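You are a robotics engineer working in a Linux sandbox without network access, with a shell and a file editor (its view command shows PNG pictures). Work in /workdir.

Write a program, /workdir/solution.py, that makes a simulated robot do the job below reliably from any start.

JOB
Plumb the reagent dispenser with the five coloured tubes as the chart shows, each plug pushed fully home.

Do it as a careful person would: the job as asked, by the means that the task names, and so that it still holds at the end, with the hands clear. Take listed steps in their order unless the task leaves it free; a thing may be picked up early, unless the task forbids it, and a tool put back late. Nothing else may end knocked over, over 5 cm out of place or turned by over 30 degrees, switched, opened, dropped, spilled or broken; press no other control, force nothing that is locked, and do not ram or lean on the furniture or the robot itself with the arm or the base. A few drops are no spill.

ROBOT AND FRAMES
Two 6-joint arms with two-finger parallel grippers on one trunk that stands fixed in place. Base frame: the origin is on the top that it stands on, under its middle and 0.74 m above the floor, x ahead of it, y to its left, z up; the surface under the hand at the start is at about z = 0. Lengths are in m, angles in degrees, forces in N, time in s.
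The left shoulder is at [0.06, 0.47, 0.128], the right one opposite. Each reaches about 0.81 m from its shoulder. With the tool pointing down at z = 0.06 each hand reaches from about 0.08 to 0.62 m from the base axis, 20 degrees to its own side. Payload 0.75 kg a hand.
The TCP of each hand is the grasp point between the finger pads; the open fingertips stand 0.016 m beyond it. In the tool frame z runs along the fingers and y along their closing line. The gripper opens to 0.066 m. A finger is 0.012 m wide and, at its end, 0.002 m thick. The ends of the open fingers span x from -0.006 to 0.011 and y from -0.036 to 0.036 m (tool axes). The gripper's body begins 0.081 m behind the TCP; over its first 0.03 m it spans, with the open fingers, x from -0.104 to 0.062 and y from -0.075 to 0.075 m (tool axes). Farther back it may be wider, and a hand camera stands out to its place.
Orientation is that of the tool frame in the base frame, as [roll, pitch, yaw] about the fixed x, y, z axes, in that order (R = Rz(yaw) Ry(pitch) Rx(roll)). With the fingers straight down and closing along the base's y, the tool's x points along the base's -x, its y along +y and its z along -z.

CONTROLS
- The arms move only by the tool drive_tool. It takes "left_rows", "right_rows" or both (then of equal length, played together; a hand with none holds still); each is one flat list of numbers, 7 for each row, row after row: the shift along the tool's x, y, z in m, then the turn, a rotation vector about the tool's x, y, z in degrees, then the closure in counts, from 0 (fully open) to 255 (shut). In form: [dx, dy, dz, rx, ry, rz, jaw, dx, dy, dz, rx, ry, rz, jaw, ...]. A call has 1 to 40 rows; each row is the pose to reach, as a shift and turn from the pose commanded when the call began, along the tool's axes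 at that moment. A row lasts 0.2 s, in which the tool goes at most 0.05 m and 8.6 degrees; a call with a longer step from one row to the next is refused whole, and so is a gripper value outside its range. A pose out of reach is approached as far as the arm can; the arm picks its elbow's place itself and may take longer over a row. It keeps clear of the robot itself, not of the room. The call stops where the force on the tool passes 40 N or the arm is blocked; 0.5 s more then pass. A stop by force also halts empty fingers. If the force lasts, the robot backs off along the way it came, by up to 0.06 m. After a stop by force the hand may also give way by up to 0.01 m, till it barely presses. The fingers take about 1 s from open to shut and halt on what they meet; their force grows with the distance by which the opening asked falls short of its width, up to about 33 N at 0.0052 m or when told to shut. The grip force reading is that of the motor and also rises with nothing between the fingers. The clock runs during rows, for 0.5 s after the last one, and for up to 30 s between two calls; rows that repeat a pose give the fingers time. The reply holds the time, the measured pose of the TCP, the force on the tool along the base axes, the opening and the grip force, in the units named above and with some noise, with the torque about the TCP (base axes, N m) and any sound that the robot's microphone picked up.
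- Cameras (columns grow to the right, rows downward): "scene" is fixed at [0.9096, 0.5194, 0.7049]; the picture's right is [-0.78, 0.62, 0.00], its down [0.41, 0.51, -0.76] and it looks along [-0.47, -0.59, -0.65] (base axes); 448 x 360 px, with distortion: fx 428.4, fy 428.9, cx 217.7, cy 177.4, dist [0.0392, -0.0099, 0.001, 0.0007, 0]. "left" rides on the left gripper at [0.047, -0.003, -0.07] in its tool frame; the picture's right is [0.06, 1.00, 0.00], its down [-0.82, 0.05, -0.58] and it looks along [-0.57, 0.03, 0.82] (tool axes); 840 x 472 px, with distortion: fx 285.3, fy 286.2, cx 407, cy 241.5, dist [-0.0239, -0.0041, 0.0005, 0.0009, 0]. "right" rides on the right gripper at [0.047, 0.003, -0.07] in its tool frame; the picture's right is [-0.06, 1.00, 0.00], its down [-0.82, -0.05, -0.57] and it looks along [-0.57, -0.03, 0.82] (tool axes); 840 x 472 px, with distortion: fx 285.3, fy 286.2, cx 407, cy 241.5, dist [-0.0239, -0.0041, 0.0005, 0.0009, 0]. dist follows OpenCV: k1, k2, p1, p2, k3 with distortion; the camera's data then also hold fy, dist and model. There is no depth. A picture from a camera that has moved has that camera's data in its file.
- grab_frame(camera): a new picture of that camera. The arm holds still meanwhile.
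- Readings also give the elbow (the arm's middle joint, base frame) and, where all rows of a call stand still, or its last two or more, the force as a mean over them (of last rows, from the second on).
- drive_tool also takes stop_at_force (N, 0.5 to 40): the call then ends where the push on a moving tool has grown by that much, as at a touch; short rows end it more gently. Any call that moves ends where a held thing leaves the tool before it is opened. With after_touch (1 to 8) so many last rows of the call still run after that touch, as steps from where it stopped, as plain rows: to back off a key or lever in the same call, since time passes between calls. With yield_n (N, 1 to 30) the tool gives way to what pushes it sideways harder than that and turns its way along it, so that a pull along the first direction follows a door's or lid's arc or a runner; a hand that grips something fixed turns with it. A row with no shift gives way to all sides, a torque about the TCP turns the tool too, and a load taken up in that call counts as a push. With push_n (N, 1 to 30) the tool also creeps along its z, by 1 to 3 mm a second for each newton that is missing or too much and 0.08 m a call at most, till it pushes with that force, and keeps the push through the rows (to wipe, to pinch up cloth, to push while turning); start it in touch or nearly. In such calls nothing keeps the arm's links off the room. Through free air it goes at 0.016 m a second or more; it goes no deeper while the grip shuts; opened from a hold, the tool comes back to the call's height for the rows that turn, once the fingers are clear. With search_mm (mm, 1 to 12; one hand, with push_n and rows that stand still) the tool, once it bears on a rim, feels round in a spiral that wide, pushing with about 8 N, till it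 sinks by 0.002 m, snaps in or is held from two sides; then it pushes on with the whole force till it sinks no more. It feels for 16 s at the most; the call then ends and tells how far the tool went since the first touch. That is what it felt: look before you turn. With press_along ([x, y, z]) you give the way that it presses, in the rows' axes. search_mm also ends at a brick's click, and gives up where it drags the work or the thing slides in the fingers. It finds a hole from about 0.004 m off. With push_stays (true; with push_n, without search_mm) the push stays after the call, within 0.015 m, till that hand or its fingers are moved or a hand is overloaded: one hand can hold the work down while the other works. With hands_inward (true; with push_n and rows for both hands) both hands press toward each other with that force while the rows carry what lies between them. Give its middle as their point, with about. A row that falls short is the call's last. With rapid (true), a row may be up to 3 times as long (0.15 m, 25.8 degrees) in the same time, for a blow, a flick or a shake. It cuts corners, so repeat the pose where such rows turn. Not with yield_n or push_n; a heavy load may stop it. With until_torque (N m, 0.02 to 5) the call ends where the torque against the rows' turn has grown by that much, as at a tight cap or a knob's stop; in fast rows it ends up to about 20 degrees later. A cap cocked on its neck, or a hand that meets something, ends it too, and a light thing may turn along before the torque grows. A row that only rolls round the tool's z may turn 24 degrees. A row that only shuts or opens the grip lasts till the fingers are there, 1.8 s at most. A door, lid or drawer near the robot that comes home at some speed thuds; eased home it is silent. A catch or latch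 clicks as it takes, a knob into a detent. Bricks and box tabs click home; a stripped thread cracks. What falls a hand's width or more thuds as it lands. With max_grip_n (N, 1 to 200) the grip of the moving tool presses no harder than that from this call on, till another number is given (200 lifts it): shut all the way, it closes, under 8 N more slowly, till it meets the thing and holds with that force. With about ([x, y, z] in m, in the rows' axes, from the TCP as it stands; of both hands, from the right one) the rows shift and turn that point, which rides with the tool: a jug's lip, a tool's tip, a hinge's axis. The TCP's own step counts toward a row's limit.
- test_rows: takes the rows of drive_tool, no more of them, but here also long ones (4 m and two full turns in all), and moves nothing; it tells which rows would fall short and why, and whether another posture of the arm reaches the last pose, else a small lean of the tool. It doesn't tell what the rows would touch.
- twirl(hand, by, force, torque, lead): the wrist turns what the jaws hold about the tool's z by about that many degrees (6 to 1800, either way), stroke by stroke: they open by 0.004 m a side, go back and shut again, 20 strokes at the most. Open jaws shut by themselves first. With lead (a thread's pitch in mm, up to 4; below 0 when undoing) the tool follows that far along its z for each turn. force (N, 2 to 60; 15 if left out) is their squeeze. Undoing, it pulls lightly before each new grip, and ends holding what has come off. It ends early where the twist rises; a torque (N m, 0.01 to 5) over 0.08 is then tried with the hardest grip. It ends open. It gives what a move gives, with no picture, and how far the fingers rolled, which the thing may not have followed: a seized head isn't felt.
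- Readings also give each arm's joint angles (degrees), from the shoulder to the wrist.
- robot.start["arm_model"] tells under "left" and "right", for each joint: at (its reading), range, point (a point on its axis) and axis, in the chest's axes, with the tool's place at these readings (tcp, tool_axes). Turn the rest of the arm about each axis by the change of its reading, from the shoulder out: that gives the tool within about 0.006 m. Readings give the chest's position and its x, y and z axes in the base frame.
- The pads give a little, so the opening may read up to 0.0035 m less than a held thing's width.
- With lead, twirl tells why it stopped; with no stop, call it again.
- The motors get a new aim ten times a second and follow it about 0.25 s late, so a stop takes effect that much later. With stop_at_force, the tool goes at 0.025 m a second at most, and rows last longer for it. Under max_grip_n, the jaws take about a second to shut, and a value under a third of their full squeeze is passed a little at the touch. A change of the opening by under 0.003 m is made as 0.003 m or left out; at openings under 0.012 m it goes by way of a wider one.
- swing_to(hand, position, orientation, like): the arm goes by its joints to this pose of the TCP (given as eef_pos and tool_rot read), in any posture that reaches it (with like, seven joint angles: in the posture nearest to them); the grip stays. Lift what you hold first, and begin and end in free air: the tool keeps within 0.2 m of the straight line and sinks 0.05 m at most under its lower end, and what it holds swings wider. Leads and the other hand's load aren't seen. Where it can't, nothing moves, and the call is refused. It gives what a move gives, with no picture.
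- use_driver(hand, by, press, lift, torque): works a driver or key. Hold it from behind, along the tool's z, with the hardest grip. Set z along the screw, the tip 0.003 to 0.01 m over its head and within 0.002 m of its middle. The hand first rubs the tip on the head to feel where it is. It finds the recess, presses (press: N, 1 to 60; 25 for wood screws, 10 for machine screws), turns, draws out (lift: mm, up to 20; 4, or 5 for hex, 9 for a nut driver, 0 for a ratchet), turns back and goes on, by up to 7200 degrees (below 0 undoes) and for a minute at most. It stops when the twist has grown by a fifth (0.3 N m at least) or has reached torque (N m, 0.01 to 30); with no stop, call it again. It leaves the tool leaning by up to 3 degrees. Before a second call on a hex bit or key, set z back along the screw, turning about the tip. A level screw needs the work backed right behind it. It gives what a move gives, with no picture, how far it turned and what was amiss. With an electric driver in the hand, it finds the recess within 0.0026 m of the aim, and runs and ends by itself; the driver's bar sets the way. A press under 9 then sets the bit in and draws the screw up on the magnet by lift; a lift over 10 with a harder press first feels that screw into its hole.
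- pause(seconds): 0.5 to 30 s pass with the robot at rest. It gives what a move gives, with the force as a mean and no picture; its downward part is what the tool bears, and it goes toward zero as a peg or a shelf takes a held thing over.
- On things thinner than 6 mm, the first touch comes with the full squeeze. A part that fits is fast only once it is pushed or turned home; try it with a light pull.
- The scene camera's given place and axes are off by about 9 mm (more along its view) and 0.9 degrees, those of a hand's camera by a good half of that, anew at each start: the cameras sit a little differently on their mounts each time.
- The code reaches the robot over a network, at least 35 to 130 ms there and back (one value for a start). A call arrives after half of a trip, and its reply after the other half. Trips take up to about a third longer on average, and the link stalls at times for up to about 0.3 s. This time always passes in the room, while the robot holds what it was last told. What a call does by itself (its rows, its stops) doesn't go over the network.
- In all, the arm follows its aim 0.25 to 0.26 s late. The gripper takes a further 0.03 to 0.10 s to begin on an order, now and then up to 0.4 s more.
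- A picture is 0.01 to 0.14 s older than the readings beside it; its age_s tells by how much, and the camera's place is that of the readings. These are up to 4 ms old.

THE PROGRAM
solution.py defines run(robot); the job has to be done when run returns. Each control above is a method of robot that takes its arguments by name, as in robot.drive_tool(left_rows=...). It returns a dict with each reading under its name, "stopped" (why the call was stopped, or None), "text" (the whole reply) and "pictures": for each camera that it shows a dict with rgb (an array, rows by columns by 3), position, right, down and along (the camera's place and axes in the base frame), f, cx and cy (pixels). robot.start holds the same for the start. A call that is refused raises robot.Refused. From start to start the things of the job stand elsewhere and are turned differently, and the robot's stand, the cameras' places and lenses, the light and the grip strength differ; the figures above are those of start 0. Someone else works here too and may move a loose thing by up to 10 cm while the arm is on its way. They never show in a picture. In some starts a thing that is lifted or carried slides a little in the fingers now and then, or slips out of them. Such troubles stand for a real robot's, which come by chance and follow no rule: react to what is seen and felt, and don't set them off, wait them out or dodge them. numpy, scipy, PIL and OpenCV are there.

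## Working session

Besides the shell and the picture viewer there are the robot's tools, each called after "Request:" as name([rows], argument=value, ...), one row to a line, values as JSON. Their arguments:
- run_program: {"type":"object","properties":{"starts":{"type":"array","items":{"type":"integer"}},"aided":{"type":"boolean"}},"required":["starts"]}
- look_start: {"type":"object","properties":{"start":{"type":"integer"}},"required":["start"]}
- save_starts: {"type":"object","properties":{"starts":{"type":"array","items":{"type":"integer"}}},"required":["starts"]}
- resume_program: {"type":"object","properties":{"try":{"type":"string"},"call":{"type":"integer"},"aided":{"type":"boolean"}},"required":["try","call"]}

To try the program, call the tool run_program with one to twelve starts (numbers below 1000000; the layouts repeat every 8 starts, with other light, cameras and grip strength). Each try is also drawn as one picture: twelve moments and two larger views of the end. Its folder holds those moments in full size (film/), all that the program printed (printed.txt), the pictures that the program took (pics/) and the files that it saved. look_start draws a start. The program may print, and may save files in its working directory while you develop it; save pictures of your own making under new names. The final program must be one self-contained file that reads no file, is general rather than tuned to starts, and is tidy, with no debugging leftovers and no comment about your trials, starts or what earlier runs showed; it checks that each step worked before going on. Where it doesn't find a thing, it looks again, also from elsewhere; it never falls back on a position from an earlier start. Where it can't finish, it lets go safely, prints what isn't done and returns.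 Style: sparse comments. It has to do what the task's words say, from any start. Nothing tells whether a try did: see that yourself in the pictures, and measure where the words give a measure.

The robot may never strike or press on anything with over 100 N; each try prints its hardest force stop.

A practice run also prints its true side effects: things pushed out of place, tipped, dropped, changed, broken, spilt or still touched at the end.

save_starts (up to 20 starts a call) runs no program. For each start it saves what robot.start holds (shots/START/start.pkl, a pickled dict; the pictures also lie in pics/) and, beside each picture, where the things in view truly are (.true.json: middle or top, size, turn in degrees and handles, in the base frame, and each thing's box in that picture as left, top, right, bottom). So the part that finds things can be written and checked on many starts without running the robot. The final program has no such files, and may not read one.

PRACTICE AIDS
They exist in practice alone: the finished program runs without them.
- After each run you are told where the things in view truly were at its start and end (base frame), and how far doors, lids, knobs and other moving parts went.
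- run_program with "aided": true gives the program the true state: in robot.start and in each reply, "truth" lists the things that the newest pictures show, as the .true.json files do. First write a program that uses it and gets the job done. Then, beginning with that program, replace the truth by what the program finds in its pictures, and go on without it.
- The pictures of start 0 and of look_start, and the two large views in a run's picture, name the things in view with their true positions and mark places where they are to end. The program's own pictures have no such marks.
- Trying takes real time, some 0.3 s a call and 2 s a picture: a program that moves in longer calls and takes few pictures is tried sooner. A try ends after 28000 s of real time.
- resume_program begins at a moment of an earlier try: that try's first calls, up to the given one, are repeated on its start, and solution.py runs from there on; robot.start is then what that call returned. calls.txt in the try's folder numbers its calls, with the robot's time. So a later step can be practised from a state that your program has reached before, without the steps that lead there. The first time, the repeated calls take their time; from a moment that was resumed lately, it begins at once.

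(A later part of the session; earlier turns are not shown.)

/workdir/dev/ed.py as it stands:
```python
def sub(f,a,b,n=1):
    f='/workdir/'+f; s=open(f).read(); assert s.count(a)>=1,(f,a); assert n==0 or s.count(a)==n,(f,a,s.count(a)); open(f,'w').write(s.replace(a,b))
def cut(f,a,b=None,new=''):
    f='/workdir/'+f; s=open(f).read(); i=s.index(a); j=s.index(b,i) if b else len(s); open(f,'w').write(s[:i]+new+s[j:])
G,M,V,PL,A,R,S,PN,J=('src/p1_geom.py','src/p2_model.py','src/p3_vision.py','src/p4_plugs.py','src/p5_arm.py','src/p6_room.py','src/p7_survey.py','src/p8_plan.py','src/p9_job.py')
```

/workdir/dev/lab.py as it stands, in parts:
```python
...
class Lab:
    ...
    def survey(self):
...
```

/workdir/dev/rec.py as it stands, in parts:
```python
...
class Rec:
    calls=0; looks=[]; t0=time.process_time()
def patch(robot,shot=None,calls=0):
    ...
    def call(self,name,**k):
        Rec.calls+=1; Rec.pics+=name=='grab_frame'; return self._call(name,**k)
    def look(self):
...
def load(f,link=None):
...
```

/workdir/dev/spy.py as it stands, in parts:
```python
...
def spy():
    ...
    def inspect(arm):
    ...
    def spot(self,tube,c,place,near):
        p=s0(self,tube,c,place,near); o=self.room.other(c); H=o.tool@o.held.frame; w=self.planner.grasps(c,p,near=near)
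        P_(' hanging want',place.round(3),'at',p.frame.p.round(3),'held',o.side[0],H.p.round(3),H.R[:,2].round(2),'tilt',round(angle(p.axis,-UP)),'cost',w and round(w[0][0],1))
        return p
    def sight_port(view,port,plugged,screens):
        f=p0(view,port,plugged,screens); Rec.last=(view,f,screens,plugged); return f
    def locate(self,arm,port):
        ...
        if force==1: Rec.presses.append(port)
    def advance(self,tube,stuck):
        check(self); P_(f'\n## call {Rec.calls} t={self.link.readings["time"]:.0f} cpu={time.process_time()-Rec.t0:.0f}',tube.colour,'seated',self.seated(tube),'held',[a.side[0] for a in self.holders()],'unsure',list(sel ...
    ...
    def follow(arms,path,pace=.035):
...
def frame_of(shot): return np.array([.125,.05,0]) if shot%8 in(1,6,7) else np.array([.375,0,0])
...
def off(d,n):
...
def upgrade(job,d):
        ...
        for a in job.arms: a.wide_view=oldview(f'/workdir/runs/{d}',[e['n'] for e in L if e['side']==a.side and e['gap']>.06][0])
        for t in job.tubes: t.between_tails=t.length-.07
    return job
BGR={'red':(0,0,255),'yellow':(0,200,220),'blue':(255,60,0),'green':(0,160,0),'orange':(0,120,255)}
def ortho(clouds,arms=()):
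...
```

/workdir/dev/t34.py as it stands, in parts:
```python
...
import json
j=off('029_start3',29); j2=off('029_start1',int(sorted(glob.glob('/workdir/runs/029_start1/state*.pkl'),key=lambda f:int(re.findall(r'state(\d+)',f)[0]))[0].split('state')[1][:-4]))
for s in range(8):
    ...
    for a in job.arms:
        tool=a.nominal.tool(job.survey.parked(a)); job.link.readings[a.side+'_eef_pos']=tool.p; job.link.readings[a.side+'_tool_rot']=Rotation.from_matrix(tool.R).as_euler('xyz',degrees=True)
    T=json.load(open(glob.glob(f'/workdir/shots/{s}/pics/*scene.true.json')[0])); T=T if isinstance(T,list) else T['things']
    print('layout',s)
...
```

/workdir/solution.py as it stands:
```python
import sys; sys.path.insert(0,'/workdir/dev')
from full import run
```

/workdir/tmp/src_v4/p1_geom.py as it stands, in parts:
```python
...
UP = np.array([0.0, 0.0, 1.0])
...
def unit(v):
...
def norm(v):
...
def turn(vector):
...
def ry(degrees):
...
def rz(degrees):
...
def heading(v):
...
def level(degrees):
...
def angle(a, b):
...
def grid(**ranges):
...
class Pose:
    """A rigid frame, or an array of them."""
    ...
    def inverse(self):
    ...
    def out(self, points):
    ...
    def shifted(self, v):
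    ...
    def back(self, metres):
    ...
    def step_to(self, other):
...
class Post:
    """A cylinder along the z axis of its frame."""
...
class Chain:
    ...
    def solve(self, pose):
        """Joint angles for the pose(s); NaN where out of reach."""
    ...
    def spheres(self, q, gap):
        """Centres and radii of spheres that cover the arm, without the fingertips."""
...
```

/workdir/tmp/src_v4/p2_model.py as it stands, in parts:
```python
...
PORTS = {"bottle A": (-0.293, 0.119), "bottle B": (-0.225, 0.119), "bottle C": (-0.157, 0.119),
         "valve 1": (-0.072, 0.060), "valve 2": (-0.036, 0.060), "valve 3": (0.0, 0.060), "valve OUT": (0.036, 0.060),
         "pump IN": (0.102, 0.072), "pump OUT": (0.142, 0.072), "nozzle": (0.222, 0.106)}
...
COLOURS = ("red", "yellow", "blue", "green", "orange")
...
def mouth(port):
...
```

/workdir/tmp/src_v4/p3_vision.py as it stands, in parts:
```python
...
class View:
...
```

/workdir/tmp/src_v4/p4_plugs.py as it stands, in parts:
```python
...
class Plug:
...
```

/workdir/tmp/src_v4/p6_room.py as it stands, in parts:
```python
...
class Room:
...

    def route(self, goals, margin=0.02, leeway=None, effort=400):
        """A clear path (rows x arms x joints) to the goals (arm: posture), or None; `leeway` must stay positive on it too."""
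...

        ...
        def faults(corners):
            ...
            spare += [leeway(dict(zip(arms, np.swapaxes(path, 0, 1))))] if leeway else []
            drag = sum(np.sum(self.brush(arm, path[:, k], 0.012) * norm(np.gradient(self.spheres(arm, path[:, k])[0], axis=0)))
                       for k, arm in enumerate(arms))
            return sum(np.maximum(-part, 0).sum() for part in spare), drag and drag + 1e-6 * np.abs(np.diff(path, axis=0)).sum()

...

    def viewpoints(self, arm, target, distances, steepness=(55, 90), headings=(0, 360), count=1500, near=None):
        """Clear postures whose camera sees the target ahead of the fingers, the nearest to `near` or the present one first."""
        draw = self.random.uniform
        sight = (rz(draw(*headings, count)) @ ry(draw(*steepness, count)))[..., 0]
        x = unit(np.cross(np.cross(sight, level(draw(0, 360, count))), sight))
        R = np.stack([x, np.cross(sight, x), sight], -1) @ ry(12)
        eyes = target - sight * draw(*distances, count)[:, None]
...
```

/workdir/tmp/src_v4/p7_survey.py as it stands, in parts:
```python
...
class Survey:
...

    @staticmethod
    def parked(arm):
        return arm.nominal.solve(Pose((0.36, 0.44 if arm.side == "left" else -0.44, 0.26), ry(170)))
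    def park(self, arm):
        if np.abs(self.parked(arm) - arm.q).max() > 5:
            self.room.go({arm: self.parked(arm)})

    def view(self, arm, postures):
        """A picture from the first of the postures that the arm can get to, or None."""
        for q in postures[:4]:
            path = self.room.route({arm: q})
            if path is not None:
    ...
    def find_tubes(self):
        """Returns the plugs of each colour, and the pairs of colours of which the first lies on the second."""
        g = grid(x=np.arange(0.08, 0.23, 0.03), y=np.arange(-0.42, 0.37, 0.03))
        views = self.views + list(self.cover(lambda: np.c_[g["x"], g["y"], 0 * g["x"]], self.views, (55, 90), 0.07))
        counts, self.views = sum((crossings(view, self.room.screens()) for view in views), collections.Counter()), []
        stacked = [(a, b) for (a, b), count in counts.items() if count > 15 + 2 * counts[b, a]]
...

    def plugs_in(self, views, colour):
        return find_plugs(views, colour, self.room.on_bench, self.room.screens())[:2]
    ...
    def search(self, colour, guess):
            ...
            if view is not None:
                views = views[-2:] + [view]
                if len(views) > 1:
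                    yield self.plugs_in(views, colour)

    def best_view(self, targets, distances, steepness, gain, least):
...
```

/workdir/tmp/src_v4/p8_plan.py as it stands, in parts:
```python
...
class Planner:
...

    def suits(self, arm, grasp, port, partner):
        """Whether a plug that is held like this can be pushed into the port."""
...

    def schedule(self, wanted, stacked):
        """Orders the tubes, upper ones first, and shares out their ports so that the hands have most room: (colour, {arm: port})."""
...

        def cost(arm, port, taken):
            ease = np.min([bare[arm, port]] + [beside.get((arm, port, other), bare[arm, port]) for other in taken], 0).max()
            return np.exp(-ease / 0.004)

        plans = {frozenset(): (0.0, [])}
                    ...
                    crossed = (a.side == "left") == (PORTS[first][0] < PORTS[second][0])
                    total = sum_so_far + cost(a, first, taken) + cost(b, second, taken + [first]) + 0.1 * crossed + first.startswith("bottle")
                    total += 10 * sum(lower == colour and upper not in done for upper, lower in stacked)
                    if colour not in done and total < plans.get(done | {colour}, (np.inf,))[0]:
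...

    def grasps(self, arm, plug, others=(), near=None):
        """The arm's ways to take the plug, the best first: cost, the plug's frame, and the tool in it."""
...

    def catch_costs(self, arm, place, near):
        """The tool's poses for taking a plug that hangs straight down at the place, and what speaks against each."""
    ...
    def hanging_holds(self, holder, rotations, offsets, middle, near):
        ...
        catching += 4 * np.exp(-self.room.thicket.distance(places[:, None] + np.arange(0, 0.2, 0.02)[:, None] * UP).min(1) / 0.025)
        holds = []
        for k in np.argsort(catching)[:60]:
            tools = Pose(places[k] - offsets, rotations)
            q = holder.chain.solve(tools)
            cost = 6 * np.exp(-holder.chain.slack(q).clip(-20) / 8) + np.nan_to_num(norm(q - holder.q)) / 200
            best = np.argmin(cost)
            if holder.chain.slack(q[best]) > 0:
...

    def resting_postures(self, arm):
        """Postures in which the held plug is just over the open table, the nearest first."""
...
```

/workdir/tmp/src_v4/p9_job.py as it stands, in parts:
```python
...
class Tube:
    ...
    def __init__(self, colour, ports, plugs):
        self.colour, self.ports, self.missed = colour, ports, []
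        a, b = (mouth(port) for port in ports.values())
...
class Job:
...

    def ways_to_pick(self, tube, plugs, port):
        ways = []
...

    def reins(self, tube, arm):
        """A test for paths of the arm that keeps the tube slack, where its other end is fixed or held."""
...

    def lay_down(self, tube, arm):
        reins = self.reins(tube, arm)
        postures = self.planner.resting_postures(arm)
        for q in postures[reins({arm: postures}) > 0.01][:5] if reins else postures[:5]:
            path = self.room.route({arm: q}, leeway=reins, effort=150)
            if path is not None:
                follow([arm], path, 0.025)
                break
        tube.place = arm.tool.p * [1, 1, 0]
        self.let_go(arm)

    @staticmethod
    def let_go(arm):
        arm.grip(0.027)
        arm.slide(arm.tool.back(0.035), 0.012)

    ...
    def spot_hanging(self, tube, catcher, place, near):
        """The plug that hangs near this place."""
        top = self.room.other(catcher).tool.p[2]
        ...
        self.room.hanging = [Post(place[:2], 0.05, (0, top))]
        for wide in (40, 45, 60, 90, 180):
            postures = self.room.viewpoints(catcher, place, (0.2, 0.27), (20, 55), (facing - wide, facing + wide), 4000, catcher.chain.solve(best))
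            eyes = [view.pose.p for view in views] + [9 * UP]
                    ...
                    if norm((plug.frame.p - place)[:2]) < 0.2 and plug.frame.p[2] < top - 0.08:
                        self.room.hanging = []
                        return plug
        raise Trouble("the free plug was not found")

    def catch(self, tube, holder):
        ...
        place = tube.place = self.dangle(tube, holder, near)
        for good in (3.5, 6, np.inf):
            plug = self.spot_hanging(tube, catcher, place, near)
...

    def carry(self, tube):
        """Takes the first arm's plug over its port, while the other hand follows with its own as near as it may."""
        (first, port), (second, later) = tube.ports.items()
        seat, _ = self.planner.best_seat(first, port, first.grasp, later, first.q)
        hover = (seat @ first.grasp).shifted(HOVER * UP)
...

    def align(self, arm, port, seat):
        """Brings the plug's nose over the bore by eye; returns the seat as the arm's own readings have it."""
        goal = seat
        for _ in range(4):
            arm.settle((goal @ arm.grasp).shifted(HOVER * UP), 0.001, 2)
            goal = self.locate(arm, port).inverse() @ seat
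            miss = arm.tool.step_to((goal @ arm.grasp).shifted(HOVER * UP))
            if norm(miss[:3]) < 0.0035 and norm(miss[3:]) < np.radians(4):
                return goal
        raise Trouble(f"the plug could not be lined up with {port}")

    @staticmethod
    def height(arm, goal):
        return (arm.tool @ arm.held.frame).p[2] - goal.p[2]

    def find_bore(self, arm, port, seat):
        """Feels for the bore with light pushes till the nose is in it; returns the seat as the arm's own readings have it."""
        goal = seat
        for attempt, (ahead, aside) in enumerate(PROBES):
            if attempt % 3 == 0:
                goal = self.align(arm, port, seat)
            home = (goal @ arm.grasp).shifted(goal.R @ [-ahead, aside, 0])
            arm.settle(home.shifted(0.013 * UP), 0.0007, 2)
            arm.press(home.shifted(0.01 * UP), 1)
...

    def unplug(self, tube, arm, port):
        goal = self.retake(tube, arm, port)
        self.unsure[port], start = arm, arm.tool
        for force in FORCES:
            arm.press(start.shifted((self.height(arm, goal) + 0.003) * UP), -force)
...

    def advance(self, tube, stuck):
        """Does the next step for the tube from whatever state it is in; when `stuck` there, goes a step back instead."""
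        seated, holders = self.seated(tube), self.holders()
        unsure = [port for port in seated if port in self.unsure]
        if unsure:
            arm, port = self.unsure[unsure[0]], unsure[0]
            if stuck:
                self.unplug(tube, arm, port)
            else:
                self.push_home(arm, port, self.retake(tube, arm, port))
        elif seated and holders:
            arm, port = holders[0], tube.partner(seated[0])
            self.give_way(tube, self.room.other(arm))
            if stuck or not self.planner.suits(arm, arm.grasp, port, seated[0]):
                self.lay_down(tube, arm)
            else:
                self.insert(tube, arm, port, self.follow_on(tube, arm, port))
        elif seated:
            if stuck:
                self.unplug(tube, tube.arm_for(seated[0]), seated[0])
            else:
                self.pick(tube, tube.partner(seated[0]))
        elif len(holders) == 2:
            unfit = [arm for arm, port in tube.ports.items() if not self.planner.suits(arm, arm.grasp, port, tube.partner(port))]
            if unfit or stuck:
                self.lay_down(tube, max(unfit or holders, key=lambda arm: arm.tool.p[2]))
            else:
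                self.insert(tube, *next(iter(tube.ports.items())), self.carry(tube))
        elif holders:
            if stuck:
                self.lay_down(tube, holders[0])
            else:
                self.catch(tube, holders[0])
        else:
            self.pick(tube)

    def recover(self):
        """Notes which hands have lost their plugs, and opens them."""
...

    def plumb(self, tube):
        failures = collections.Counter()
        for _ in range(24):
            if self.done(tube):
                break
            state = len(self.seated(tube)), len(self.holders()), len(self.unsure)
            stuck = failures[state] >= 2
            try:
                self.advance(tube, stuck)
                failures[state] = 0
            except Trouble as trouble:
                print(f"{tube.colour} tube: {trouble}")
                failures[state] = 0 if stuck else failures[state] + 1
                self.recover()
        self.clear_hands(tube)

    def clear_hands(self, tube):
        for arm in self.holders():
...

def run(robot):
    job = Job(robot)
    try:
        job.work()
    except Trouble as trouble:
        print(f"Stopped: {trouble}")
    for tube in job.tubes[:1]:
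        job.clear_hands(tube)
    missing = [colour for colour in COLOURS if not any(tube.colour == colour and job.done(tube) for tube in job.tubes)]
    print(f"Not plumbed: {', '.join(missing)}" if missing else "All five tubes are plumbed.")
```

```bash
cd /workdir/dev; cat > e11.py <<'E'
from ed import *
# ---- planner
cut(PN,'    def suits(self','    def schedule(','''    def seat_room(self, arm, grasp, port, partner):
        """The room that the arm has when it pushes a plug that is held like this into the port; below zero if it can't."""
        pad = grasp.out(PAD)
        sound = 38 < angle(grasp.R[:, 2], UP) < 72 and grasp.R[1, 1] > 0.9 and abs(pad[0]) < 0.006 and -0.01 < pad[2] < 0.005
        return self.best_seat(arm, port, grasp, partner)[1] if sound else -1.0

''')
sub(PN,'''        def cost(arm, port, taken):
            ease = np.min([bare[arm, port]] + [beside.get((arm, port, other), bare[arm, port]) for other in taken], 0).max()
            return np.exp(-ease / 0.004)
''','''        def cost(arm, port, taken, done):
            ease = np.min([bare[arm, port]] + [beside.get((arm, port, other), bare[arm, port]) for other in taken], 0).max()
            arches = sum(np.prod([PORTS[end][0] - PORTS[port][0] for end in wanted[colour]]) < 0 for colour in done)
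            return 6 * np.exp(-ease / 0.003) + arches
''')
sub(PN,'''cost(a, first, taken) + cost(b, second, taken + [first]) + 0.1 * crossed + first.startswith("bottle")
                    total += 10 * sum(''','''cost(a, first, taken, done) + cost(b, second, taken + [first], done)
                    total += 0.5 * crossed + 2 * first.startswith("bottle") + 0.8 * sum(''')
cut(PN,'    def grasps(self','    def catch_costs(','''    def grasps(self, arm, plug, others=(), cord=None, near=None):
        """The arm's ways to take the plug, the best first: cost, the plug's frame, and the tool in it."""
        if plug.lying:
            g = grid(lean=(LEAN, 47, 60, 70, 80, 90, 105, 120), flip=(0, 180), yaw=(0, -12, 12, -24, 24), roll=(0,))
        else:
            g = grid(lean=(LEAN, 47, 59, 65, 75, 90, 115), flip=(0, 180), yaw=(0,), roll=np.arange(0, 360, 10))
        frames = plug_frame(plug.frame.p, plug.axis) @ Pose(np.zeros((len(g["roll"]), 3)), rz(g["roll"]))
        grasps = grasp_pose(g["lean"], g["flip"], g["yaw"])
        tools = frames @ grasps
        ease = np.minimum(self.ease(arm, tools, 0.03), self.ease(arm, tools.back(0.05), 0.03))
        able = np.nonzero(ease > 0.001)[0]
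        q = arm.chain.solve(tools[able])
        ease[able] = np.minimum(ease[able], self.room.apart(arm, q, gap=0.03))
        cost = np.abs(g["lean"] - LEAN) / 10 + g["flip"] / 60 + np.abs(g["yaw"]) / 12 + 4 * np.exp(-ease / 0.005) + 30 * plug.clutter
        cost[able] += 2 * np.exp(-self.room.free(arm, q, others, gap=0.028).clip(0) / 0.003) + norm(q - (q if near is None else near)) / 100
        cost[able] += (self.brushing(arm, tools[able], 0.03) + self.brushing(arm, tools[able].back(0.05), 0.03)) / 2
        if cord and len(able):
            cost[able] += 6 * np.exp(-self.room.free(arm, q, [cord], gap=0.036).clip(-0.002) / 0.005)
        return [(cost[k], frames[k], grasps[k]) for k in np.argsort(cost) if ease[k] > 0.001]

    def grasps_for(self, arm, plug, port, partner, **scene):
        """Like `grasps`, with more cost for those that leave little or no room at the port."""
        ways, rooms = [], {}
        for cost, frame, grasp in self.grasps(arm, plug, **scene)[:40]:
            kind = round(angle(grasp.R[:, 2], UP) / 3), grasp.R[1, 1] > 0
            if kind not in rooms:
                rooms[kind] = self.seat_room(arm, grasp, port, partner)
            ways.append((cost + 3 * np.exp(-max(rooms[kind], 0) / 0.004), frame, grasp))
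        return sorted(ways, key=lambda way: way[0])

''')
sub(PN,'''        holds = []
        for k in np.argsort(catching)[:60]:''','''        holds, bending = [], 0.8 * (1 - (rotations @ holder.held.axis)[:, 2])
        for k in np.argsort(catching)[:60]:''')
sub(PN,'''np.nan_to_num(norm(q - holder.q)) / 200
            best''','''np.nan_to_num(norm(q - holder.q)) / 200 + bending
            best''')
cut(PN,'    def resting_postures(',None,'''    def resting_poses(self, arm, takers, origin, litter):
        """Poses of the tool that lay its plug on the open table, the best first.

        One of the `takers` is to grip it well there. The tube comes from `origin`; `litter` tells what lies around places.
        """
        yaws = np.arange(0, 360, 15)
        g = grid(x=(0.09, 0.12, 0.15, 0.18), y=np.arange(-0.3, 0.31, 0.03), yaw=yaws)
        places = np.c_[g["x"], g["y"], np.full(len(g["x"]), BODY_FLAT)]
        retakes = plug_frame(places, level(g["yaw"])) @ grasp_pose()
        ease = np.max([np.minimum(self.ease(taker, retakes, 0.03), self.ease(taker, retakes.back(0.05), 0.03)) for taker in takers], 0)
        cost = ndimage.uniform_filter1d(6 * np.exp(-ease.clip(0) / 0.005).reshape(-1, len(yaws)), 3, mode="wrap").ravel()
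        drawn = (places - origin) * [1, 1, 0]
        cost += (angle(drawn, level(g["yaw"])) / 60) ** 2 + np.abs(norm(drawn) - 0.13) / 0.06 + 30 * litter(places[::len(yaws)]).repeat(len(yaws))
        options = []
        for dip, rise in ((0, 0.0025), (15, 0.005), (45, 0.012)):
            tools = plug_frame(places + rise * UP, (rz(g["yaw"]) @ ry(dip))[..., 0]) @ arm.grasp
            ease = np.minimum(self.ease(arm, tools, 0.03), self.ease(arm, tools.shifted(0.03 * UP), 0.03))
            able = np.nonzero(ease > 0.002)[0]
            q = arm.chain.solve(tools[able])
            own = dip / 25 + 3 * np.exp(-ease[able] / 0.004) + norm(q - arm.q) / 150 + self.brushing(arm, tools[able], 0.03)
            options += [(total, tools[k]) for k, total, apart in zip(able, cost[able] + own, self.room.apart(arm, q)) if apart > 0.01]
        return [tool for _, tool in sorted(options, key=lambda option: option[0])]
''')
# ---- room
sub(R,'''def route(self, goals, margin=0.02, leeway=None, effort=400):''','''def route(self, goals, margin=0.02, leeway=None, effort=400, most_drag=0.0012):''')
sub(R,'''            drag = sum(np.sum(self.brush(arm, path[:, k], 0.012) * norm(np.gradient(self.spheres(arm, path[:, k])[0], axis=0)))
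                       for k, arm in enumerate(arms))
''','''            depths = np.hstack([self.brush(arm, path[:, k], 0.012) for k, arm in enumerate(arms)])
            steps = np.hstack([norm(np.gradient(self.spheres(arm, path[:, k])[0], axis=0)) for k, arm in enumerate(arms)])
            drag, inside = np.sum(depths * steps), np.maximum(depths - 0.012, 0)
            spare += [10 * (most_drag + 0.05 * inside[[0, -1]].sum() - np.sum(inside * steps))]
''')
sub(R,'count=1500, near=None):','count=1500, near=None, rolls=180):')
sub(R,'''        sight = (rz(draw(*headings, count)) @ ry(draw(*steepness, count)))[..., 0]
        x = unit(np.cross(np.cross(sight, level(draw(0, 360, count))), sight))
''','''        sight = (rz(draw(*headings, count)) @ ry(draw(*steepness, count)))[..., 0]
        x = unit(np.cross(np.cross(sight, level(heading(-sight) + draw(-rolls, rolls, count))), sight))
''')
E
python e11.py; grep -n "def sight_port" -A32 ../src/p3_vision.py; grep -n "^def \|^class \|    def " ../src/p3_vision.py
```

```text
344:def sight_port(view, port, plugged, screens):
345-    """The camera's pose as a nearby port and its surroundings show it."""
346-    def outline(radius):
347-        return lambda eye: [g.only(norm(g.points - mouth(port)) < radius) for g in dispenser_edges(eye, plugged, screens)]
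348-
349-    rough = fit_frame([view], outline(1.0), Pose(), view.pose.p, spread(0.002, 0.5), (10, 8, 5, 3, 2)).frame
350-    fit = fit_frame([view], outline(0.028), rough, rough.out(mouth(port)), spread(0.0005, 0.05), (3, 2, 2))
351-    return Fit(fit.frame.inverse() @ view.pose, fit.info, fit.found, fit.share)
352-
353-
354-def finger_outline(gap, sign, upper=1.0, lower=1.0):
355-    """A finger's silhouette for its hand's camera: upper edge, tip and lower edge, as three pairs of points."""
356-    top, bottom, outside = np.array([[0.00753, 0.00067, 0.0172], [-0.00271, 0.00067, 0.0172], [0.00753, 0.00208, 0.0172]])
357-    lines = [(outside + upper * np.array([0.00815, 0.01931, -0.0422]), outside), (top, bottom),
358-             (bottom, bottom + lower * np.array([-0.01517, 0.00416, -0.0422]))]
359-    return (np.array(lines) + [0, gap / 2, 0]) * [1, sign, 1]
360-
361-
362-def finger_edges(gap):
363-    groups = []
364-    for sign in (-1, 1):
365-        for a, b in finger_outline(gap, sign):
366-            points = np.linspace(a, b, int(norm(b - a) / 0.0015) + 4)[2:-2]
367-            groups.append(Edges(points, np.tile(unit(b - a), (len(points), 1)), (0, sign * (gap / 2 + 0.003), 0), WHITE, -1))
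368-    return groups
369-
370-
371-def sight_fingers(views, gap):
372-    """The camera's pose in the tool's frame, from views that stand at its given one."""
373-    eye = views[0].pose
374-    edges = merged(finger_edges(gap))[0]
375-    inward = 0.0015 * unit(np.cross(edges.tangents, edges.points - eye.p))
376-    inward *= np.sign(np.sum(inward * (edges.inside - edges.points), 1))[:, None]
9:class View:
12:    def __init__(self, picture):
27:    def at(self, pose):
32:    def layer(self, name):
53:    def depth(self, points):
56:    def project(self, points):
69:    def rays(self, uv):
75:    def on_level(self, uv, z):
79:    def shows(self, uv, margin=2):
85:    def pixel_rates(self, points, normals, pivot):
93:def sample(image, uv):
99:class Edges:
102:    def __init__(self, points, tangents, inside, layer, sign, weight=1.0):
106:    def only(self, keep):
109:    def placed(self, frame):
112:    def measure(self, view, reach):
137:def circle(centre, radius, count):
142:def post_outline(post, eye, count, whole_top=False):
160:def box_outline(box, eye, spacing, lowest=0.012):
175:def dispenser_edges(eye, plugged=(), screens=()):
188:def merged(groups):
196:class Fit:
199:    def __init__(self, frame, info, found, share):
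203:def fit_frame(views, outline, frame, pivot, prior, reaches, start=None):
230:def spread(metres, degrees):
234:def dispenser_marks():
248:def mark_map(view, name, blur):
267:def mark_score(view, pixels, blur):
277:def seen_marks(eye):
281:def search_frame(views, marks, start, stages):
294:def find_dispenser(view):
298:def on_chart(across, up):
303:def chart_marks(_):
309:def find_chart(views, start, metres):
315:def read_chart(views, frame):
327:def sight_dispenser(view, metres, degrees, plugged=()):
344:def sight_port(view, port, plugged, screens):
346:    def outline(radius):
354:def finger_outline(gap, sign, upper=1.0, lower=1.0):
362:def finger_edges(gap):
371:def sight_fingers(views, gap):
386:def mask_fingers(view, mount, gap, margin):
```

```bash
cd /workdir/dev; cat > e12.py <<'E'
from ed import *
sub(S,'''        if np.abs(self.parked(arm) - arm.q).max() > 5:
            self.room.go({arm: self.parked(arm)})
''','''        if np.abs(self.parked(arm) - arm.q).max() > 5:
            path = self.room.route({arm: self.parked(arm)})
            if path is None:
                self.room.go({arm: self.parked(arm)}, most_drag=1.0)
            else:
                follow([arm], path)
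''')
cut(S,'        counts, self.views = sum(','    def plugs_in(','''        plugs, self.views = {colour: self.plugs_in(views, colour) for colour in COLOURS}, []
        votes = collections.Counter(pair for view in views for pair, count in crossings(view, self.room.screens()).items() if count >= 5)
        outermost = {colour: max([0] + [plug.frame.p[0] for plug in found]) for colour, found in plugs.items()}
        return plugs, [(a, b) for a, b in votes if votes[a, b] > 1 and (votes[b, a] < 2 or outermost[a] > outermost[b])]

''')
sub(S,'''"""Returns the plugs of each colour, and the pairs of colours of which the first lies on the second."""''','''"""Returns the plugs of each colour, and the pairs of colours of which the first had better be taken before the second."""''')
sub(S,'''                views = views[-2:] + [view]
                if len(views) > 1:
                    yield self.plugs_in(views, colour)
''','''                views = self.views = views[-2:] + [view]
                if len(views) > 1:
                    yield self.plugs_in(views, colour)

    def litter(self, places):
        """The share of the table around each place that was covered with tubes at the last search."""
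        g = grid(x=np.arange(-30, 31, 2), y=np.arange(-30, 31, 2), z=(3,))
        points = places[:, None] * [1, 1, 0] + 0.001 * np.c_[g["x"], g["y"], g["z"]]
        shares = [np.zeros(len(places))]
        for view in self.views:
            uv = view.project(points)
            shares.append(np.mean(view.shows(uv) & np.any([sample(view.layer(colour), uv) > 0.5 for colour in COLOURS], 0), 1))
        return np.max(shares, 0)
''')
# ---- job
sub(J,'self.colour, self.ports, self.missed = colour, ports, []','self.colour, self.ports, self.missed, self.regrips = colour, ports, [], 0')
cut(J,'    def ways_to_pick(','    def reins(','''    def takers(self, tube):
        """The port for which each arm would take a loose plug of the tube."""
        seated = self.seated(tube)
        if not seated:
            return tube.ports
        port = tube.partner(seated[0])
        return {arm: port for arm in self.arms if arm is tube.arm_for(port) or self.planner.seat_room(arm, grasp_pose(), port, seated[0]) > 0.003}

    def ready(self, tube, arm):
        """Whether the arm can plug in what it holds, the way it holds it."""
        port = self.takers(tube).get(arm)
        return port is not None and self.planner.seat_room(arm, arm.grasp, port, tube.partner(port)) > 0

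    def ways_to_pick(self, tube, plugs):
        ways, takers = [], self.takers(tube)
        for arm, plug in itertools.product(self.arms, plugs):
            others = [Post((0, 0), BODY_RADIUS, (-0.012, 0.02), p.frame) for p in plugs if p is not plug]
            missed = sum(norm(plug.frame.p - place) < 0.015 for place in tube.missed)
            port = takers.get(arm) or next(iter(takers.values()))
            for cost, frame, grasp in self.planner.grasps_for(arm, plug, port, tube.partner(port), others=others)[:8]:
                ways.append((cost + missed * (2 + 2 * self.room.random.random()), arm, plug, frame, grasp))
        return sorted(ways, key=lambda way: way[0])

    def pick(self, tube):
        """Takes a loose plug of the tube."""
        ways = []
        for plugs in self.survey.search(tube.colour, tube.place):
            if ways := self.ways_to_pick(tube, plugs):
                break
        for _, arm, plug, frame, grasp in ways[:4]:
            self.survey.park(self.room.other(arm))
            path = self.room.route({arm: arm.chain.solve((frame @ grasp).back(0.05))})
            if path is not None:
                tube.place = plug.frame.p
                tube.missed.append(plug.frame.p)
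                sides = finger_room(frame, [other for other in plugs if other is not plug]) if grasp.R[1, 1] ** 2 > 0.99 else (OPEN / 2,) * 2
                arm.grip(sum(sides))
                follow([arm], path)
                self.close_in(arm, plug, frame, grasp.shifted([0, (sides[1] - sides[0]) / 2, 0]))
                tube.missed.pop()
                tube.place = frame.out(-0.08 * UP) * [1, 1, 0]
                arm.slide(arm.tool.back(0.02).shifted(0.02 * UP))
                self.inspect(arm)
                return
        raise Trouble("no loose plug within reach")

''')
cut(J,'    def lay_down(','    @staticmethod\n    def let_go','''    def lay_down(self, tube, arm):
        """Puts the held plug on the table, so that it can be gripped well from there."""
        reins, seated = self.reins(tube, arm), self.seated(tube)
        tools = self.planner.resting_poses(arm, self.takers(tube), mouth(seated[0]) if seated else tube.place, self.survey.litter)
        slack = (tool for tool in tools if not reins or reins({arm: arm.chain.solve(tool)}) > 0.01)
        for tool in itertools.islice(slack, 6):
            path = self.room.route({arm: arm.chain.solve(tool.shifted(0.03 * UP))}, leeway=reins, effort=150)
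            if path is not None:
                follow([arm], path, 0.025)
                arm.settle(tool, 0.002, 2)
                break
        tube.place = arm.tool.out(PAD) * [1, 1, 0]
        self.let_go(arm)

''')
sub(J,'''        """The plug that hangs near this place."""''','''        """The plug that hangs near this place, and the course of its tube."""''')
sub(J,'''        for wide in (40, 45, 60, 90, 180):
            postures = self.room.viewpoints(catcher, place, (0.2, 0.27), (20, 55), (facing - wide, facing + wide), 4000, catcher.chain.solve(best))''','''        for wide in (40, 45, 60, 90, 180):
            postures = self.room.viewpoints(catcher, place, (0.2, 0.27), (20, 55), (facing - wide, facing + wide), 4000, catcher.chain.solve(best), wide)''')
sub(J,'''                        self.room.hanging = []
                        return plug
''','''                        self.room.hanging = []
                        return plug, hanging_tube(views, plug)
''')
cut(J,'        for good in (3.5, 6, np.inf):','        self.room.hanging = []\n        self.close_in(catcher','''        for good in (4.5, 7, np.inf):
            plug, cord = self.spot_hanging(tube, catcher, place, near)
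            ways = [] if plug.lying else self.planner.grasps_for(catcher, plug, port, tube.partner(port), cord=cord, near=near)
            self.room.hanging = [cord, Post(plug.frame.p[:2], 0.012, (0, plug.frame.p[2]))]
            paths = ((self.room.route({catcher: catcher.chain.solve((frame @ grasp).back(0.05))}), frame, grasp) for cost, frame, grasp in ways[:4] if cost < good)
            if way := next((way for way in paths if way[0] is not None), None):
                break
            turns = rz(np.arange(-45, 46, 15))
            offset = plug.frame.p - holder.tool.p - 0.03 * UP * (plug.frame.p[2] < 0.03)
            self.survey.park(catcher)
            self.room.hanging = []
            place = tube.place = self.present(tube, holder, turns @ holder.tool.R, turns @ offset, near)
        else:
            raise Trouble("the free plug is out of reach")
        path, frame, grasp = way
        catcher.grip(0.036)
        follow([catcher], path)
''')
sub(J,'''    def carry(self, tube):
        """Takes the first arm's plug over its port, while the other hand follows with its own as near as it may."""
        (first, port), (second, later) = tube.ports.items()
''','''    def carry(self, tube, first):
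        """Takes the first arm's plug over its port, while the other hand follows with its own as near as it may."""
        second, port = self.room.other(first), tube.ports[first]
        later = tube.partner(port)
''')
cut(J,'    def align(','    @staticmethod\n    def height','''    def align(self, arm, port, seat):
        """Brings the plug's nose over the bore by eye; returns the seat and the tool's pose for it, as the arm's readings have them."""
        home = seat @ arm.grasp
        for attempt in range(5):
            arm.settle(home.shifted(HOVER * UP), 0.001, 2)
            goal = self.locate(arm, port).inverse() @ seat
            tilt = (goal @ arm.grasp).step_to(arm.tool)[3:]
            # The plug has some play between the pads, so the last of its tilt is only halved.
            tip = goal.out(NOSE.z[1] * UP)
            home = Pose(tip, turn(tilt * (0.5 if attempt else 0))) @ (goal @ arm.grasp).shifted(-tip)
            miss = (arm.tool @ arm.held.frame).out(NOSE.z[1] * UP) - tip - HOVER * UP
            if norm(miss) < 0.0035 and norm(tilt) < np.radians(4 + 1.5 * attempt):
                return goal, home
        raise Trouble(f"the plug could not be lined up with {port}")

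''')
sub(J,'''        goal = seat
        for attempt, (ahead, aside) in enumerate(PROBES):
            if attempt % 3 == 0:
                goal = self.align(arm, port, seat)
            home = (goal @ arm.grasp).shifted(goal.R @ [-ahead, aside, 0])
''','''        for attempt, (ahead, aside) in enumerate(PROBES):
            if attempt % 3 == 0:
                goal, aligned = self.align(arm, port, seat)
            home = aligned.shifted(goal.R @ [-ahead, aside, 0])
''')
cut(J,'    def advance(','    def recover(','''    def advance(self, tube, stuck):
        """Does the next step for the tube from whatever state it is in; when `stuck` there, goes a step back instead."""
        seated, holders = self.seated(tube), self.holders()
        unsure = [port for port in seated if port in self.unsure]
        ready = [arm for arm in tube.ports if arm.held and not stuck and self.ready(tube, arm)]
        if unsure and not stuck:
            self.push_home(self.unsure[unsure[0]], unsure[0], self.retake(tube, self.unsure[unsure[0]], unsure[0]))
        elif unsure:
            self.unplug(tube, self.unsure.pop(unsure[0]), unsure[0])
        elif not holders:
            if seated and stuck:
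                self.unplug(tube, tube.arm_for(seated[0]), seated[0])
            else:
                self.pick(tube)
        elif seated:
            arm, port = holders[0], tube.partner(seated[0])
            self.give_way(tube, self.room.other(arm))
            if ready:
                self.insert(tube, arm, port, self.follow_on(tube, arm, port))
            else:
                self.lay_down(tube, arm)
        elif len(holders) == 2:
            if ready:
                self.insert(tube, ready[0], tube.ports[ready[0]], self.carry(tube, ready[0]))
            else:
                self.lay_down(tube, max(holders, key=lambda arm: arm.tool.p[2]))
        elif stuck or not (ready or tube.regrips >= 2):
            tube.regrips += 1
            self.lay_down(tube, holders[0])
            tube.missed += [tube.place + BODY_FLAT * UP] * stuck
        else:
            self.catch(tube, holders[0])

''')
sub(J,'''    def unplug(self, tube, arm, port):
''','''    def unplug(self, tube, arm, port):
        if port.startswith("bottle"):
            raise Trouble(f"pulling the plug would lift {port}")
''')
sub(J,'''            stuck = failures[state] >= 2
''','''            stuck = failures[state] >= 2
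''')
# ---- dev
sub('dev/spy.py','''        p=s0(self,tube,c,place,near); o=self.room.other(c); H=o.tool@o.held.frame; w=self.planner.grasps(c,p,near=near)
''','''        p,cord=s0(self,tube,c,place,near); o=self.room.other(c); H=o.tool@o.held.frame; port=tube.ports[c]; w=self.planner.grasps_for(c,p,port,tube.partner(port),cord=cord,near=near)
''')
sub('dev/spy.py',''''cost',w and round(w[0][0],1))
        return p
''',''''cost',w and round(w[0][0],1),'lean',w and round(angle(w[0][2].R[:,2],UP)),'clear',w and round(self.room.free(c,c.chain.solve(w[0][1]@w[0][2]),[cord],gap=.036)*1e3))
        return p,cord
''')
sub('dev/spy.py',"        for t in job.tubes: t.between_tails=t.length-.07\n","        for t in job.tubes: t.between_tails=t.length-.07\n    for t in job.tubes: t.regrips=getattr(t,'regrips',0)\n")
sub('dev/rec.py',"        Rec.calls+=1; Rec.pics+=","        if Rec.calls>=Rec.cap: raise RuntimeError('cap')\n        Rec.calls+=1; Rec.pics+=")
sub('dev/rec.py',"    calls=0; looks=[]","    cap=700; calls=0; looks=[]")
E
python e12.py; cat > t35.py <<'E'
from spy import *
import json
j=off('029_start3',29); j2=off('029_start1',int(sorted(glob.glob('/workdir/runs/029_start1/state*.pkl'),key=lambda f:int(re.findall(r'state(\d+)',f)[0]))[0].split('state')[1][:-4]))
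def put(job,a,q):
    tool=a.nominal.tool(q); job.link.readings[a.side+'_eef_pos']=tool.p; job.link.readings[a.side+'_tool_rot']=Rotation.from_matrix(tool.R).as_euler('xyz',degrees=True)
W={t.colour:list(t.ports.values()) for t in j.tubes}
for jj in (j,j2):
  for st in ([],[('orange','red')],[('green','yellow')],[('yellow','blue')]):
    print([(c,{a.side[0]:p for a,p in ps.items()}) for c,ps in jj.planner.schedule(W,st)])
for s in range(8):
    job=j2 if s in (1,6,7) else j
    T=json.load(open(glob.glob(f'/workdir/shots/{s}/pics/*scene.true.json')[0])); T=T if isinstance(T,list) else T['things']
    print('layout',s)
    for tube in job.tubes:
        for a in job.arms: put(job,a,job.survey.parked(a)); a.held=None
        plugs=[Plug(tube.colour,plug_frame(np.array(t['centre'])-frame_of(s),level(t['yaw']+180))) for t in T if t['name']==tube.colour+' plug']
        t0=time.time(); cost,a,plug,frame,grasp=job.ways_to_pick(tube,plugs)[0]; t0=time.time()-t0
        put(job,a,a.chain.solve((frame@grasp).back(.02).shifted(.02*UP))); a.held=Plug(tube.colour,grasp.inverse())
        if not job.ready(tube,a):
            t1=time.time(); tools=job.planner.resting_poses(a,job.takers(tube),frame.out(-.08*UP),lambda p:np.zeros(len(p))); t1=time.time()-t1
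            print(' ',tube.colour,a.side,round(cost,1),plug.frame.p,round(heading(plug.axis)),round(angle(grasp.R[:,2],UP)),f'{t0:.1f}s {t1:.1f}s',len(tools))
            for tool in tools[:3]:
                P=tool@a.held.frame; a.held,h=None,a.held
                w=job.ways_to_pick(tube,[Plug(tube.colour,plug_frame(P.p*[1,1,0]+.007*UP,P.R[:,2]*[1,1,0]))]); a.held=h
                print('     ->',P.p,round(heading(P.R[:,2])),round(angle(P.R[:,2],UP)-90),w[0][1].side,round(w[0][0],1),round(angle(w[0][4].R[:,2],UP)))
E
python t35.py
```

```text
[('blue', {'l': 'valve 1', 'r': 'bottle C'}), ('red', {'l': 'valve 2', 'r': 'bottle A'}), ('yellow', {'l': 'valve 3', 'r': 'bottle B'}), ('orange', {'l': 'nozzle', 'r': 'pump OUT'}), ('green', {'l': 'valve OUT', 'r': 'pump IN'})]
[('blue', {'l': 'valve 1', 'r': 'bottle C'}), ('orange', {'l': 'nozzle', 'r': 'pump OUT'}), ('red', {'l': 'valve 2', 'r': 'bottle A'}), ('yellow', {'l': 'valve 3', 'r': 'bottle B'}), ('green', {'l': 'valve OUT', 'r': 'pump IN'})]
[('blue', {'l': 'valve 1', 'r': 'bottle C'}), ('red', {'l': 'valve 2', 'r': 'bottle A'}), ('yellow', {'l': 'valve 3', 'r': 'bottle B'}), ('orange', {'l': 'nozzle', 'r': 'pump OUT'}), ('green', {'l': 'valve OUT', 'r': 'pump IN'})]
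[('blue', {'l': 'valve 1', 'r': 'bottle C'}), ('red', {'l': 'valve 2', 'r': 'bottle A'}), ('yellow', {'l': 'valve 3', 'r': 'bottle B'}), ('orange', {'l': 'nozzle', 'r': 'pump OUT'}), ('green', {'l': 'valve OUT', 'r': 'pump IN'})]
[('blue', {'l': 'valve 1', 'r': 'bottle C'}), ('red', {'l': 'valve 2', 'r': 'bottle A'}), ('orange', {'l': 'nozzle', 'r': 'pump OUT'}), ('green', {'l': 'pump IN', 'r': 'valve OUT'}), ('yellow', {'l': 'valve 3', 'r': 'bottle B'})]
[('blue', {'l': 'valve 1', 'r': 'bottle C'}), ('orange', {'r': 'pump OUT', 'l': 'nozzle'}), ('red', {'l': 'valve 2', 'r': 'bottle A'}), ('green', {'l': 'pump IN', 'r': 'valve OUT'}), ('yellow', {'l': 'valve 3', 'r': 'bottle B'})]
[('blue', {'l': 'valve 1', 'r': 'bottle C'}), ('red', {'l': 'valve 2', 'r': 'bottle A'}), ('orange', {'l': 'nozzle', 'r': 'pump OUT'}), ('green', {'l': 'pump IN', 'r': 'valve OUT'}), ('yellow', {'l': 'valve 3', 'r': 'bottle B'})]
[('orange', {'l': 'nozzle', 'r': 'pump OUT'}), ('green', {'l': 'pump IN', 'r': 'valve OUT'}), ('blue', {'l': 'valve 1', 'r': 'bottle C'}), ('red', {'l': 'valve 2', 'r': 'bottle A'}), ('yellow', {'l': 'valve 3', 'r': 'bottle B'})]
layout 0
  blue left 8.4 [0.17  0.153 0.007] 94 90 0.1s 0.9s 1286
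     -> [0.18   0.3    0.0095] 60 0 left 0.5 53
     -> [0.18  0.3   0.012] 60 15 left 0.5 53
     -> [0.15   0.3    0.0095] 75 0 left 1.0 60
  red right 8.9 [ 0.111 -0.119  0.008] 37 80 0.1s 0.8s 1342
     -> [ 0.15   -0.09    0.0095] 90 0 right 0.3 53
     -> [ 0.12   -0.06    0.0095] 105 0 right 0.3 53
     -> [ 0.18   -0.12    0.0095] 75 0 right 0.3 53
layout 1
layout 2
  blue left 7.3 [0.151 0.191 0.007] 86 90 0.0s 0.7s 1286
     -> [0.18   0.3    0.0095] 60 0 left 0.5 53
     -> [0.15   0.3    0.0095] 75 0 left 1.0 60
     -> [0.18  0.3   0.012] 60 15 left 0.5 53
layout 3
  blue left 7.5 [0.148 0.17  0.007] 92 90 0.0s 0.7s 1286
     -> [0.18   0.3    0.0095] 60 0 left 0.5 53
     -> [0.15   0.3    0.0095] 75 0 left 1.0 60
     -> [0.18  0.3   0.012] 60 15 left 0.5 53
  yellow left 7.7 [0.086 0.099 0.007] 7 70 0.1s 0.6s 1365
     -> [0.18   0.3    0.0095] 60 0 left 0.5 53
     -> [0.15   0.09   0.0095] -75 0 left 0.4 53
     -> [0.18  0.3   0.012] 60 15 left 0.5 53
layout 4
  blue right 3.1 [0.149 0.058 0.007] 99 57 0.1s 0.7s 1240
     -> [ 0.12   -0.      0.0095] 90 0 right 0.3 53
     -> [ 0.09   -0.      0.0095] 105 0 right 0.4 53
     -> [0.09   0.03   0.0095] 105 0 right 0.4 53
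layout 5
  blue left 8.8 [0.194 0.146 0.007] 97 105 0.0s 0.7s 1099
     -> [0.18   0.3    0.0095] 60 0 left 0.5 53
     -> [0.18  0.3   0.012] 60 15 left 0.5 53
     -> [0.15   0.3    0.0095] 75 0 left 1.0 60
  yellow right 3.0 [ 0.133 -0.09   0.007] 53 57 0.2s 0.7s 1265
     -> [ 0.18   -0.06    0.0095] 75 0 right 0.3 53
     -> [ 0.15   -0.06    0.0095] 90 0 right 0.3 53
     -> [ 0.18   -0.03    0.0095] 75 0 right 0.3 53
layout 6
layout 7
  red right 2.8 [ 0.114 -0.097  0.007] 74 57 0.1s 1.3s 2403
     -> [ 0.15   -0.06    0.0095] 90 0 right 0.3 53
     -> [ 0.12   -0.03    0.0095] 105 0 right 0.3 53
     -> [ 0.12   -0.06    0.0095] 105 0 right 0.3 53
```

```bash
cd /workdir/dev; cat > e13.py <<'E'
from ed import *
cut(J,'    def plumb(','    def clear_hands(','''    def plumb(self, tube):
        failures, setbacks, tube.regrips = collections.Counter(), 0, 0
        for _ in range(30):
            if self.done(tube) or setbacks >= 10:
                break
            state = len(self.seated(tube)), len(self.holders()), len(self.unsure)
            stuck = failures[state] >= 2
            try:
                self.advance(tube, stuck)
                failures[state] = 0
            except Trouble as trouble:
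                print(f"{tube.colour} tube: {trouble}")
                failures[state], setbacks = 0 if stuck else failures[state] + 1, setbacks + 1
                self.recover()
        self.clear_hands(tube)

''')
sub(J,'''                return


def run(robot):''','''                return

    def retire(self):
        for arm in self.arms + self.arms:
            with contextlib.suppress(Trouble):
                self.survey.park(arm)


def run(robot):''')
sub(J,'''    for tube in job.tubes[:1]:
        job.clear_hands(tube)
''','''    job.retire()
''')
E
python e13.py; cat > ../build.py <<'E'
import glob
s=''.join(open(f).read() for f in sorted(glob.glob('/workdir/src/p*.py')))
open('/workdir/solution.py','w').write(s)
E
cat > ../stub.sh <<'E'
printf "import sys\nsys.path.insert(0,'/workdir/dev')\nfrom ${1:-full} import run\n" > /workdir/solution.py
E
sh ../stub.sh; cat ../solution.py; python -c "from spy import *"
```

```text
import sys
sys.path.insert(0,'/workdir/dev')
from full import run
```

Request:
run_program(starts=[16], aided=true)

```text
start 16: the program ran to its end; ended at 1313 s after 700 calls; force stops 0; side effects: none; picture: runs/032_start16/film.png
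truly, at the start (base frame, m): red tube middle [0.558, -0.224, 0.005]; red plug middle [0.486, -0.119, 0.008], turned -143.0 degrees; red plug middle [0.468, -0.146, 0.007], turned 138.0 degrees; yellow tube middle [0.462, 0.119, 0.003]; yellow plug middle [0.506, 0.009, 0.007], turned -62.0 degrees; yellow plug middle [0.471, 0.001, 0.007], turned -86.0 degrees; blue tube middle [0.562, 0.24, 0.003]; blue plug middle [0.581, 0.153, 0.007], turned -86.0 degrees; blue plug middle [0.545, 0.153, 0.007], turned -86.0 degrees; green tube middle [0.56, 0.034, 0.003]; green plug middle [0.587, -0.045, 0.007], turned -82.0 degrees; green plug middle [0.551, -0.049, 0.007], turned -72.0 degrees; orange tube middle [0.556, -0.24, 0.006]; orange plug middle [0.6, -0.162, 0.008], turned 155.0 degrees; orange plug middle [0.568, -0.153, 0.008], turned 157.0 degrees; tubing chart middle [0.193, 0.145, 0.133], turned 80.0 degrees
truly, at the end (base frame, m): red tube middle [0.43, -0.166, 0.137]; red plug middle [0.376, -0.293, 0.129], turned -61.0 degrees; red plug middle [0.375, -0.036, 0.07], turned -115.0 degrees; yellow tube middle [0.354, -0.119, 0.121]; yellow plug middle [0.375, 0.0, 0.07], turned -10.0 degrees; yellow plug middle [0.375, -0.224, 0.129], turned 11.0 degrees; blue tube middle [0.382, -0.092, 0.17]; blue plug middle [0.375, -0.072, 0.07], turned -85.0 degrees; blue plug middle [0.376, -0.156, 0.129], turned -50.0 degrees; green tube middle [0.419, 0.028, 0.038]; green plug middle [0.375, 0.036, 0.07], turned -45.0 degrees; green plug middle [0.467, -0.02, 0.008], turned -74.0 degrees; orange tube middle [0.405, 0.181, 0.146]; orange plug middle [0.375, 0.222, 0.116], turned -69.0 degrees; orange plug middle [0.375, 0.143, 0.082], turned -16.0 degrees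; rinse bottle middle [0.376, -0.157, 0.064], turned 90.0 degrees
@178 orange tube: the plug in nozzle is not home
@449 green tube: the plug is no longer where it was
@541 green tube: the plug is no longer where it was
@552 green tube: the plug is no longer where it was
@555 green tube: the arm was stopped: stopped in row 16 (left hand): the arm was blocked; the commanded pose is now the measured one
@583 green tube: no loose plug within reach
slide(pose, 0.01)
    ~~~~~~~~~~^^^^^^^^^^^^
  File "/workdir/src/p5_arm.py", line 149, in slide
    follow([self], self.straight(pose)[:, None], pace)
    ~~~~~~^^^^^^^^^^^^^^^^^^^^^^^^^^^^^^^^^^^^^^^^^^^^
  File "/workdir/dev/spy.py", line 63, in follow
    go0(arms,path,pace)
    ~~~^^^^^^^^^^^^^^^^
  File "/workdir/src/p5_arm.py", line 207, in follow
    drive(arms, np.concatenate([paced(arms, aims[k:k + 2], 0.048, 8.3) for k in range(len(path))]))
    ~~~~~^^^^^^^^^^^^^^^^^^^^^^^^^^^^^^^^^^^^^^^^^^^^^^^^^^^^^^^^^^^^^^^^^^^^^^^^^^^^^^^^^^^^^^^^^^
  File "/workdir/src/p5_arm.py", line 182, in drive
    reply = arms[0].link.call("drive_tool", **{f"{arm.side}_rows": arm.rows(part[:, k]) for k, arm in enumerate(arms)})
  File "/workdir/dev/rec.py", line 15, in call
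    if Rec.calls>=Rec.cap: raise RuntimeError('cap')
                           ^^^^^^^^^^^^^^^^^^^^^^^^^
RuntimeError: cap

calls 700 cpu 232 pecks [1, 1, 1, 1, 2, 1, 1, 1, 1] homes [0.9, 1.1, 7.6, 3.5, 1.0, 1.1, 0.4, 1.4, 0.7, 0.8, 0.8]
```

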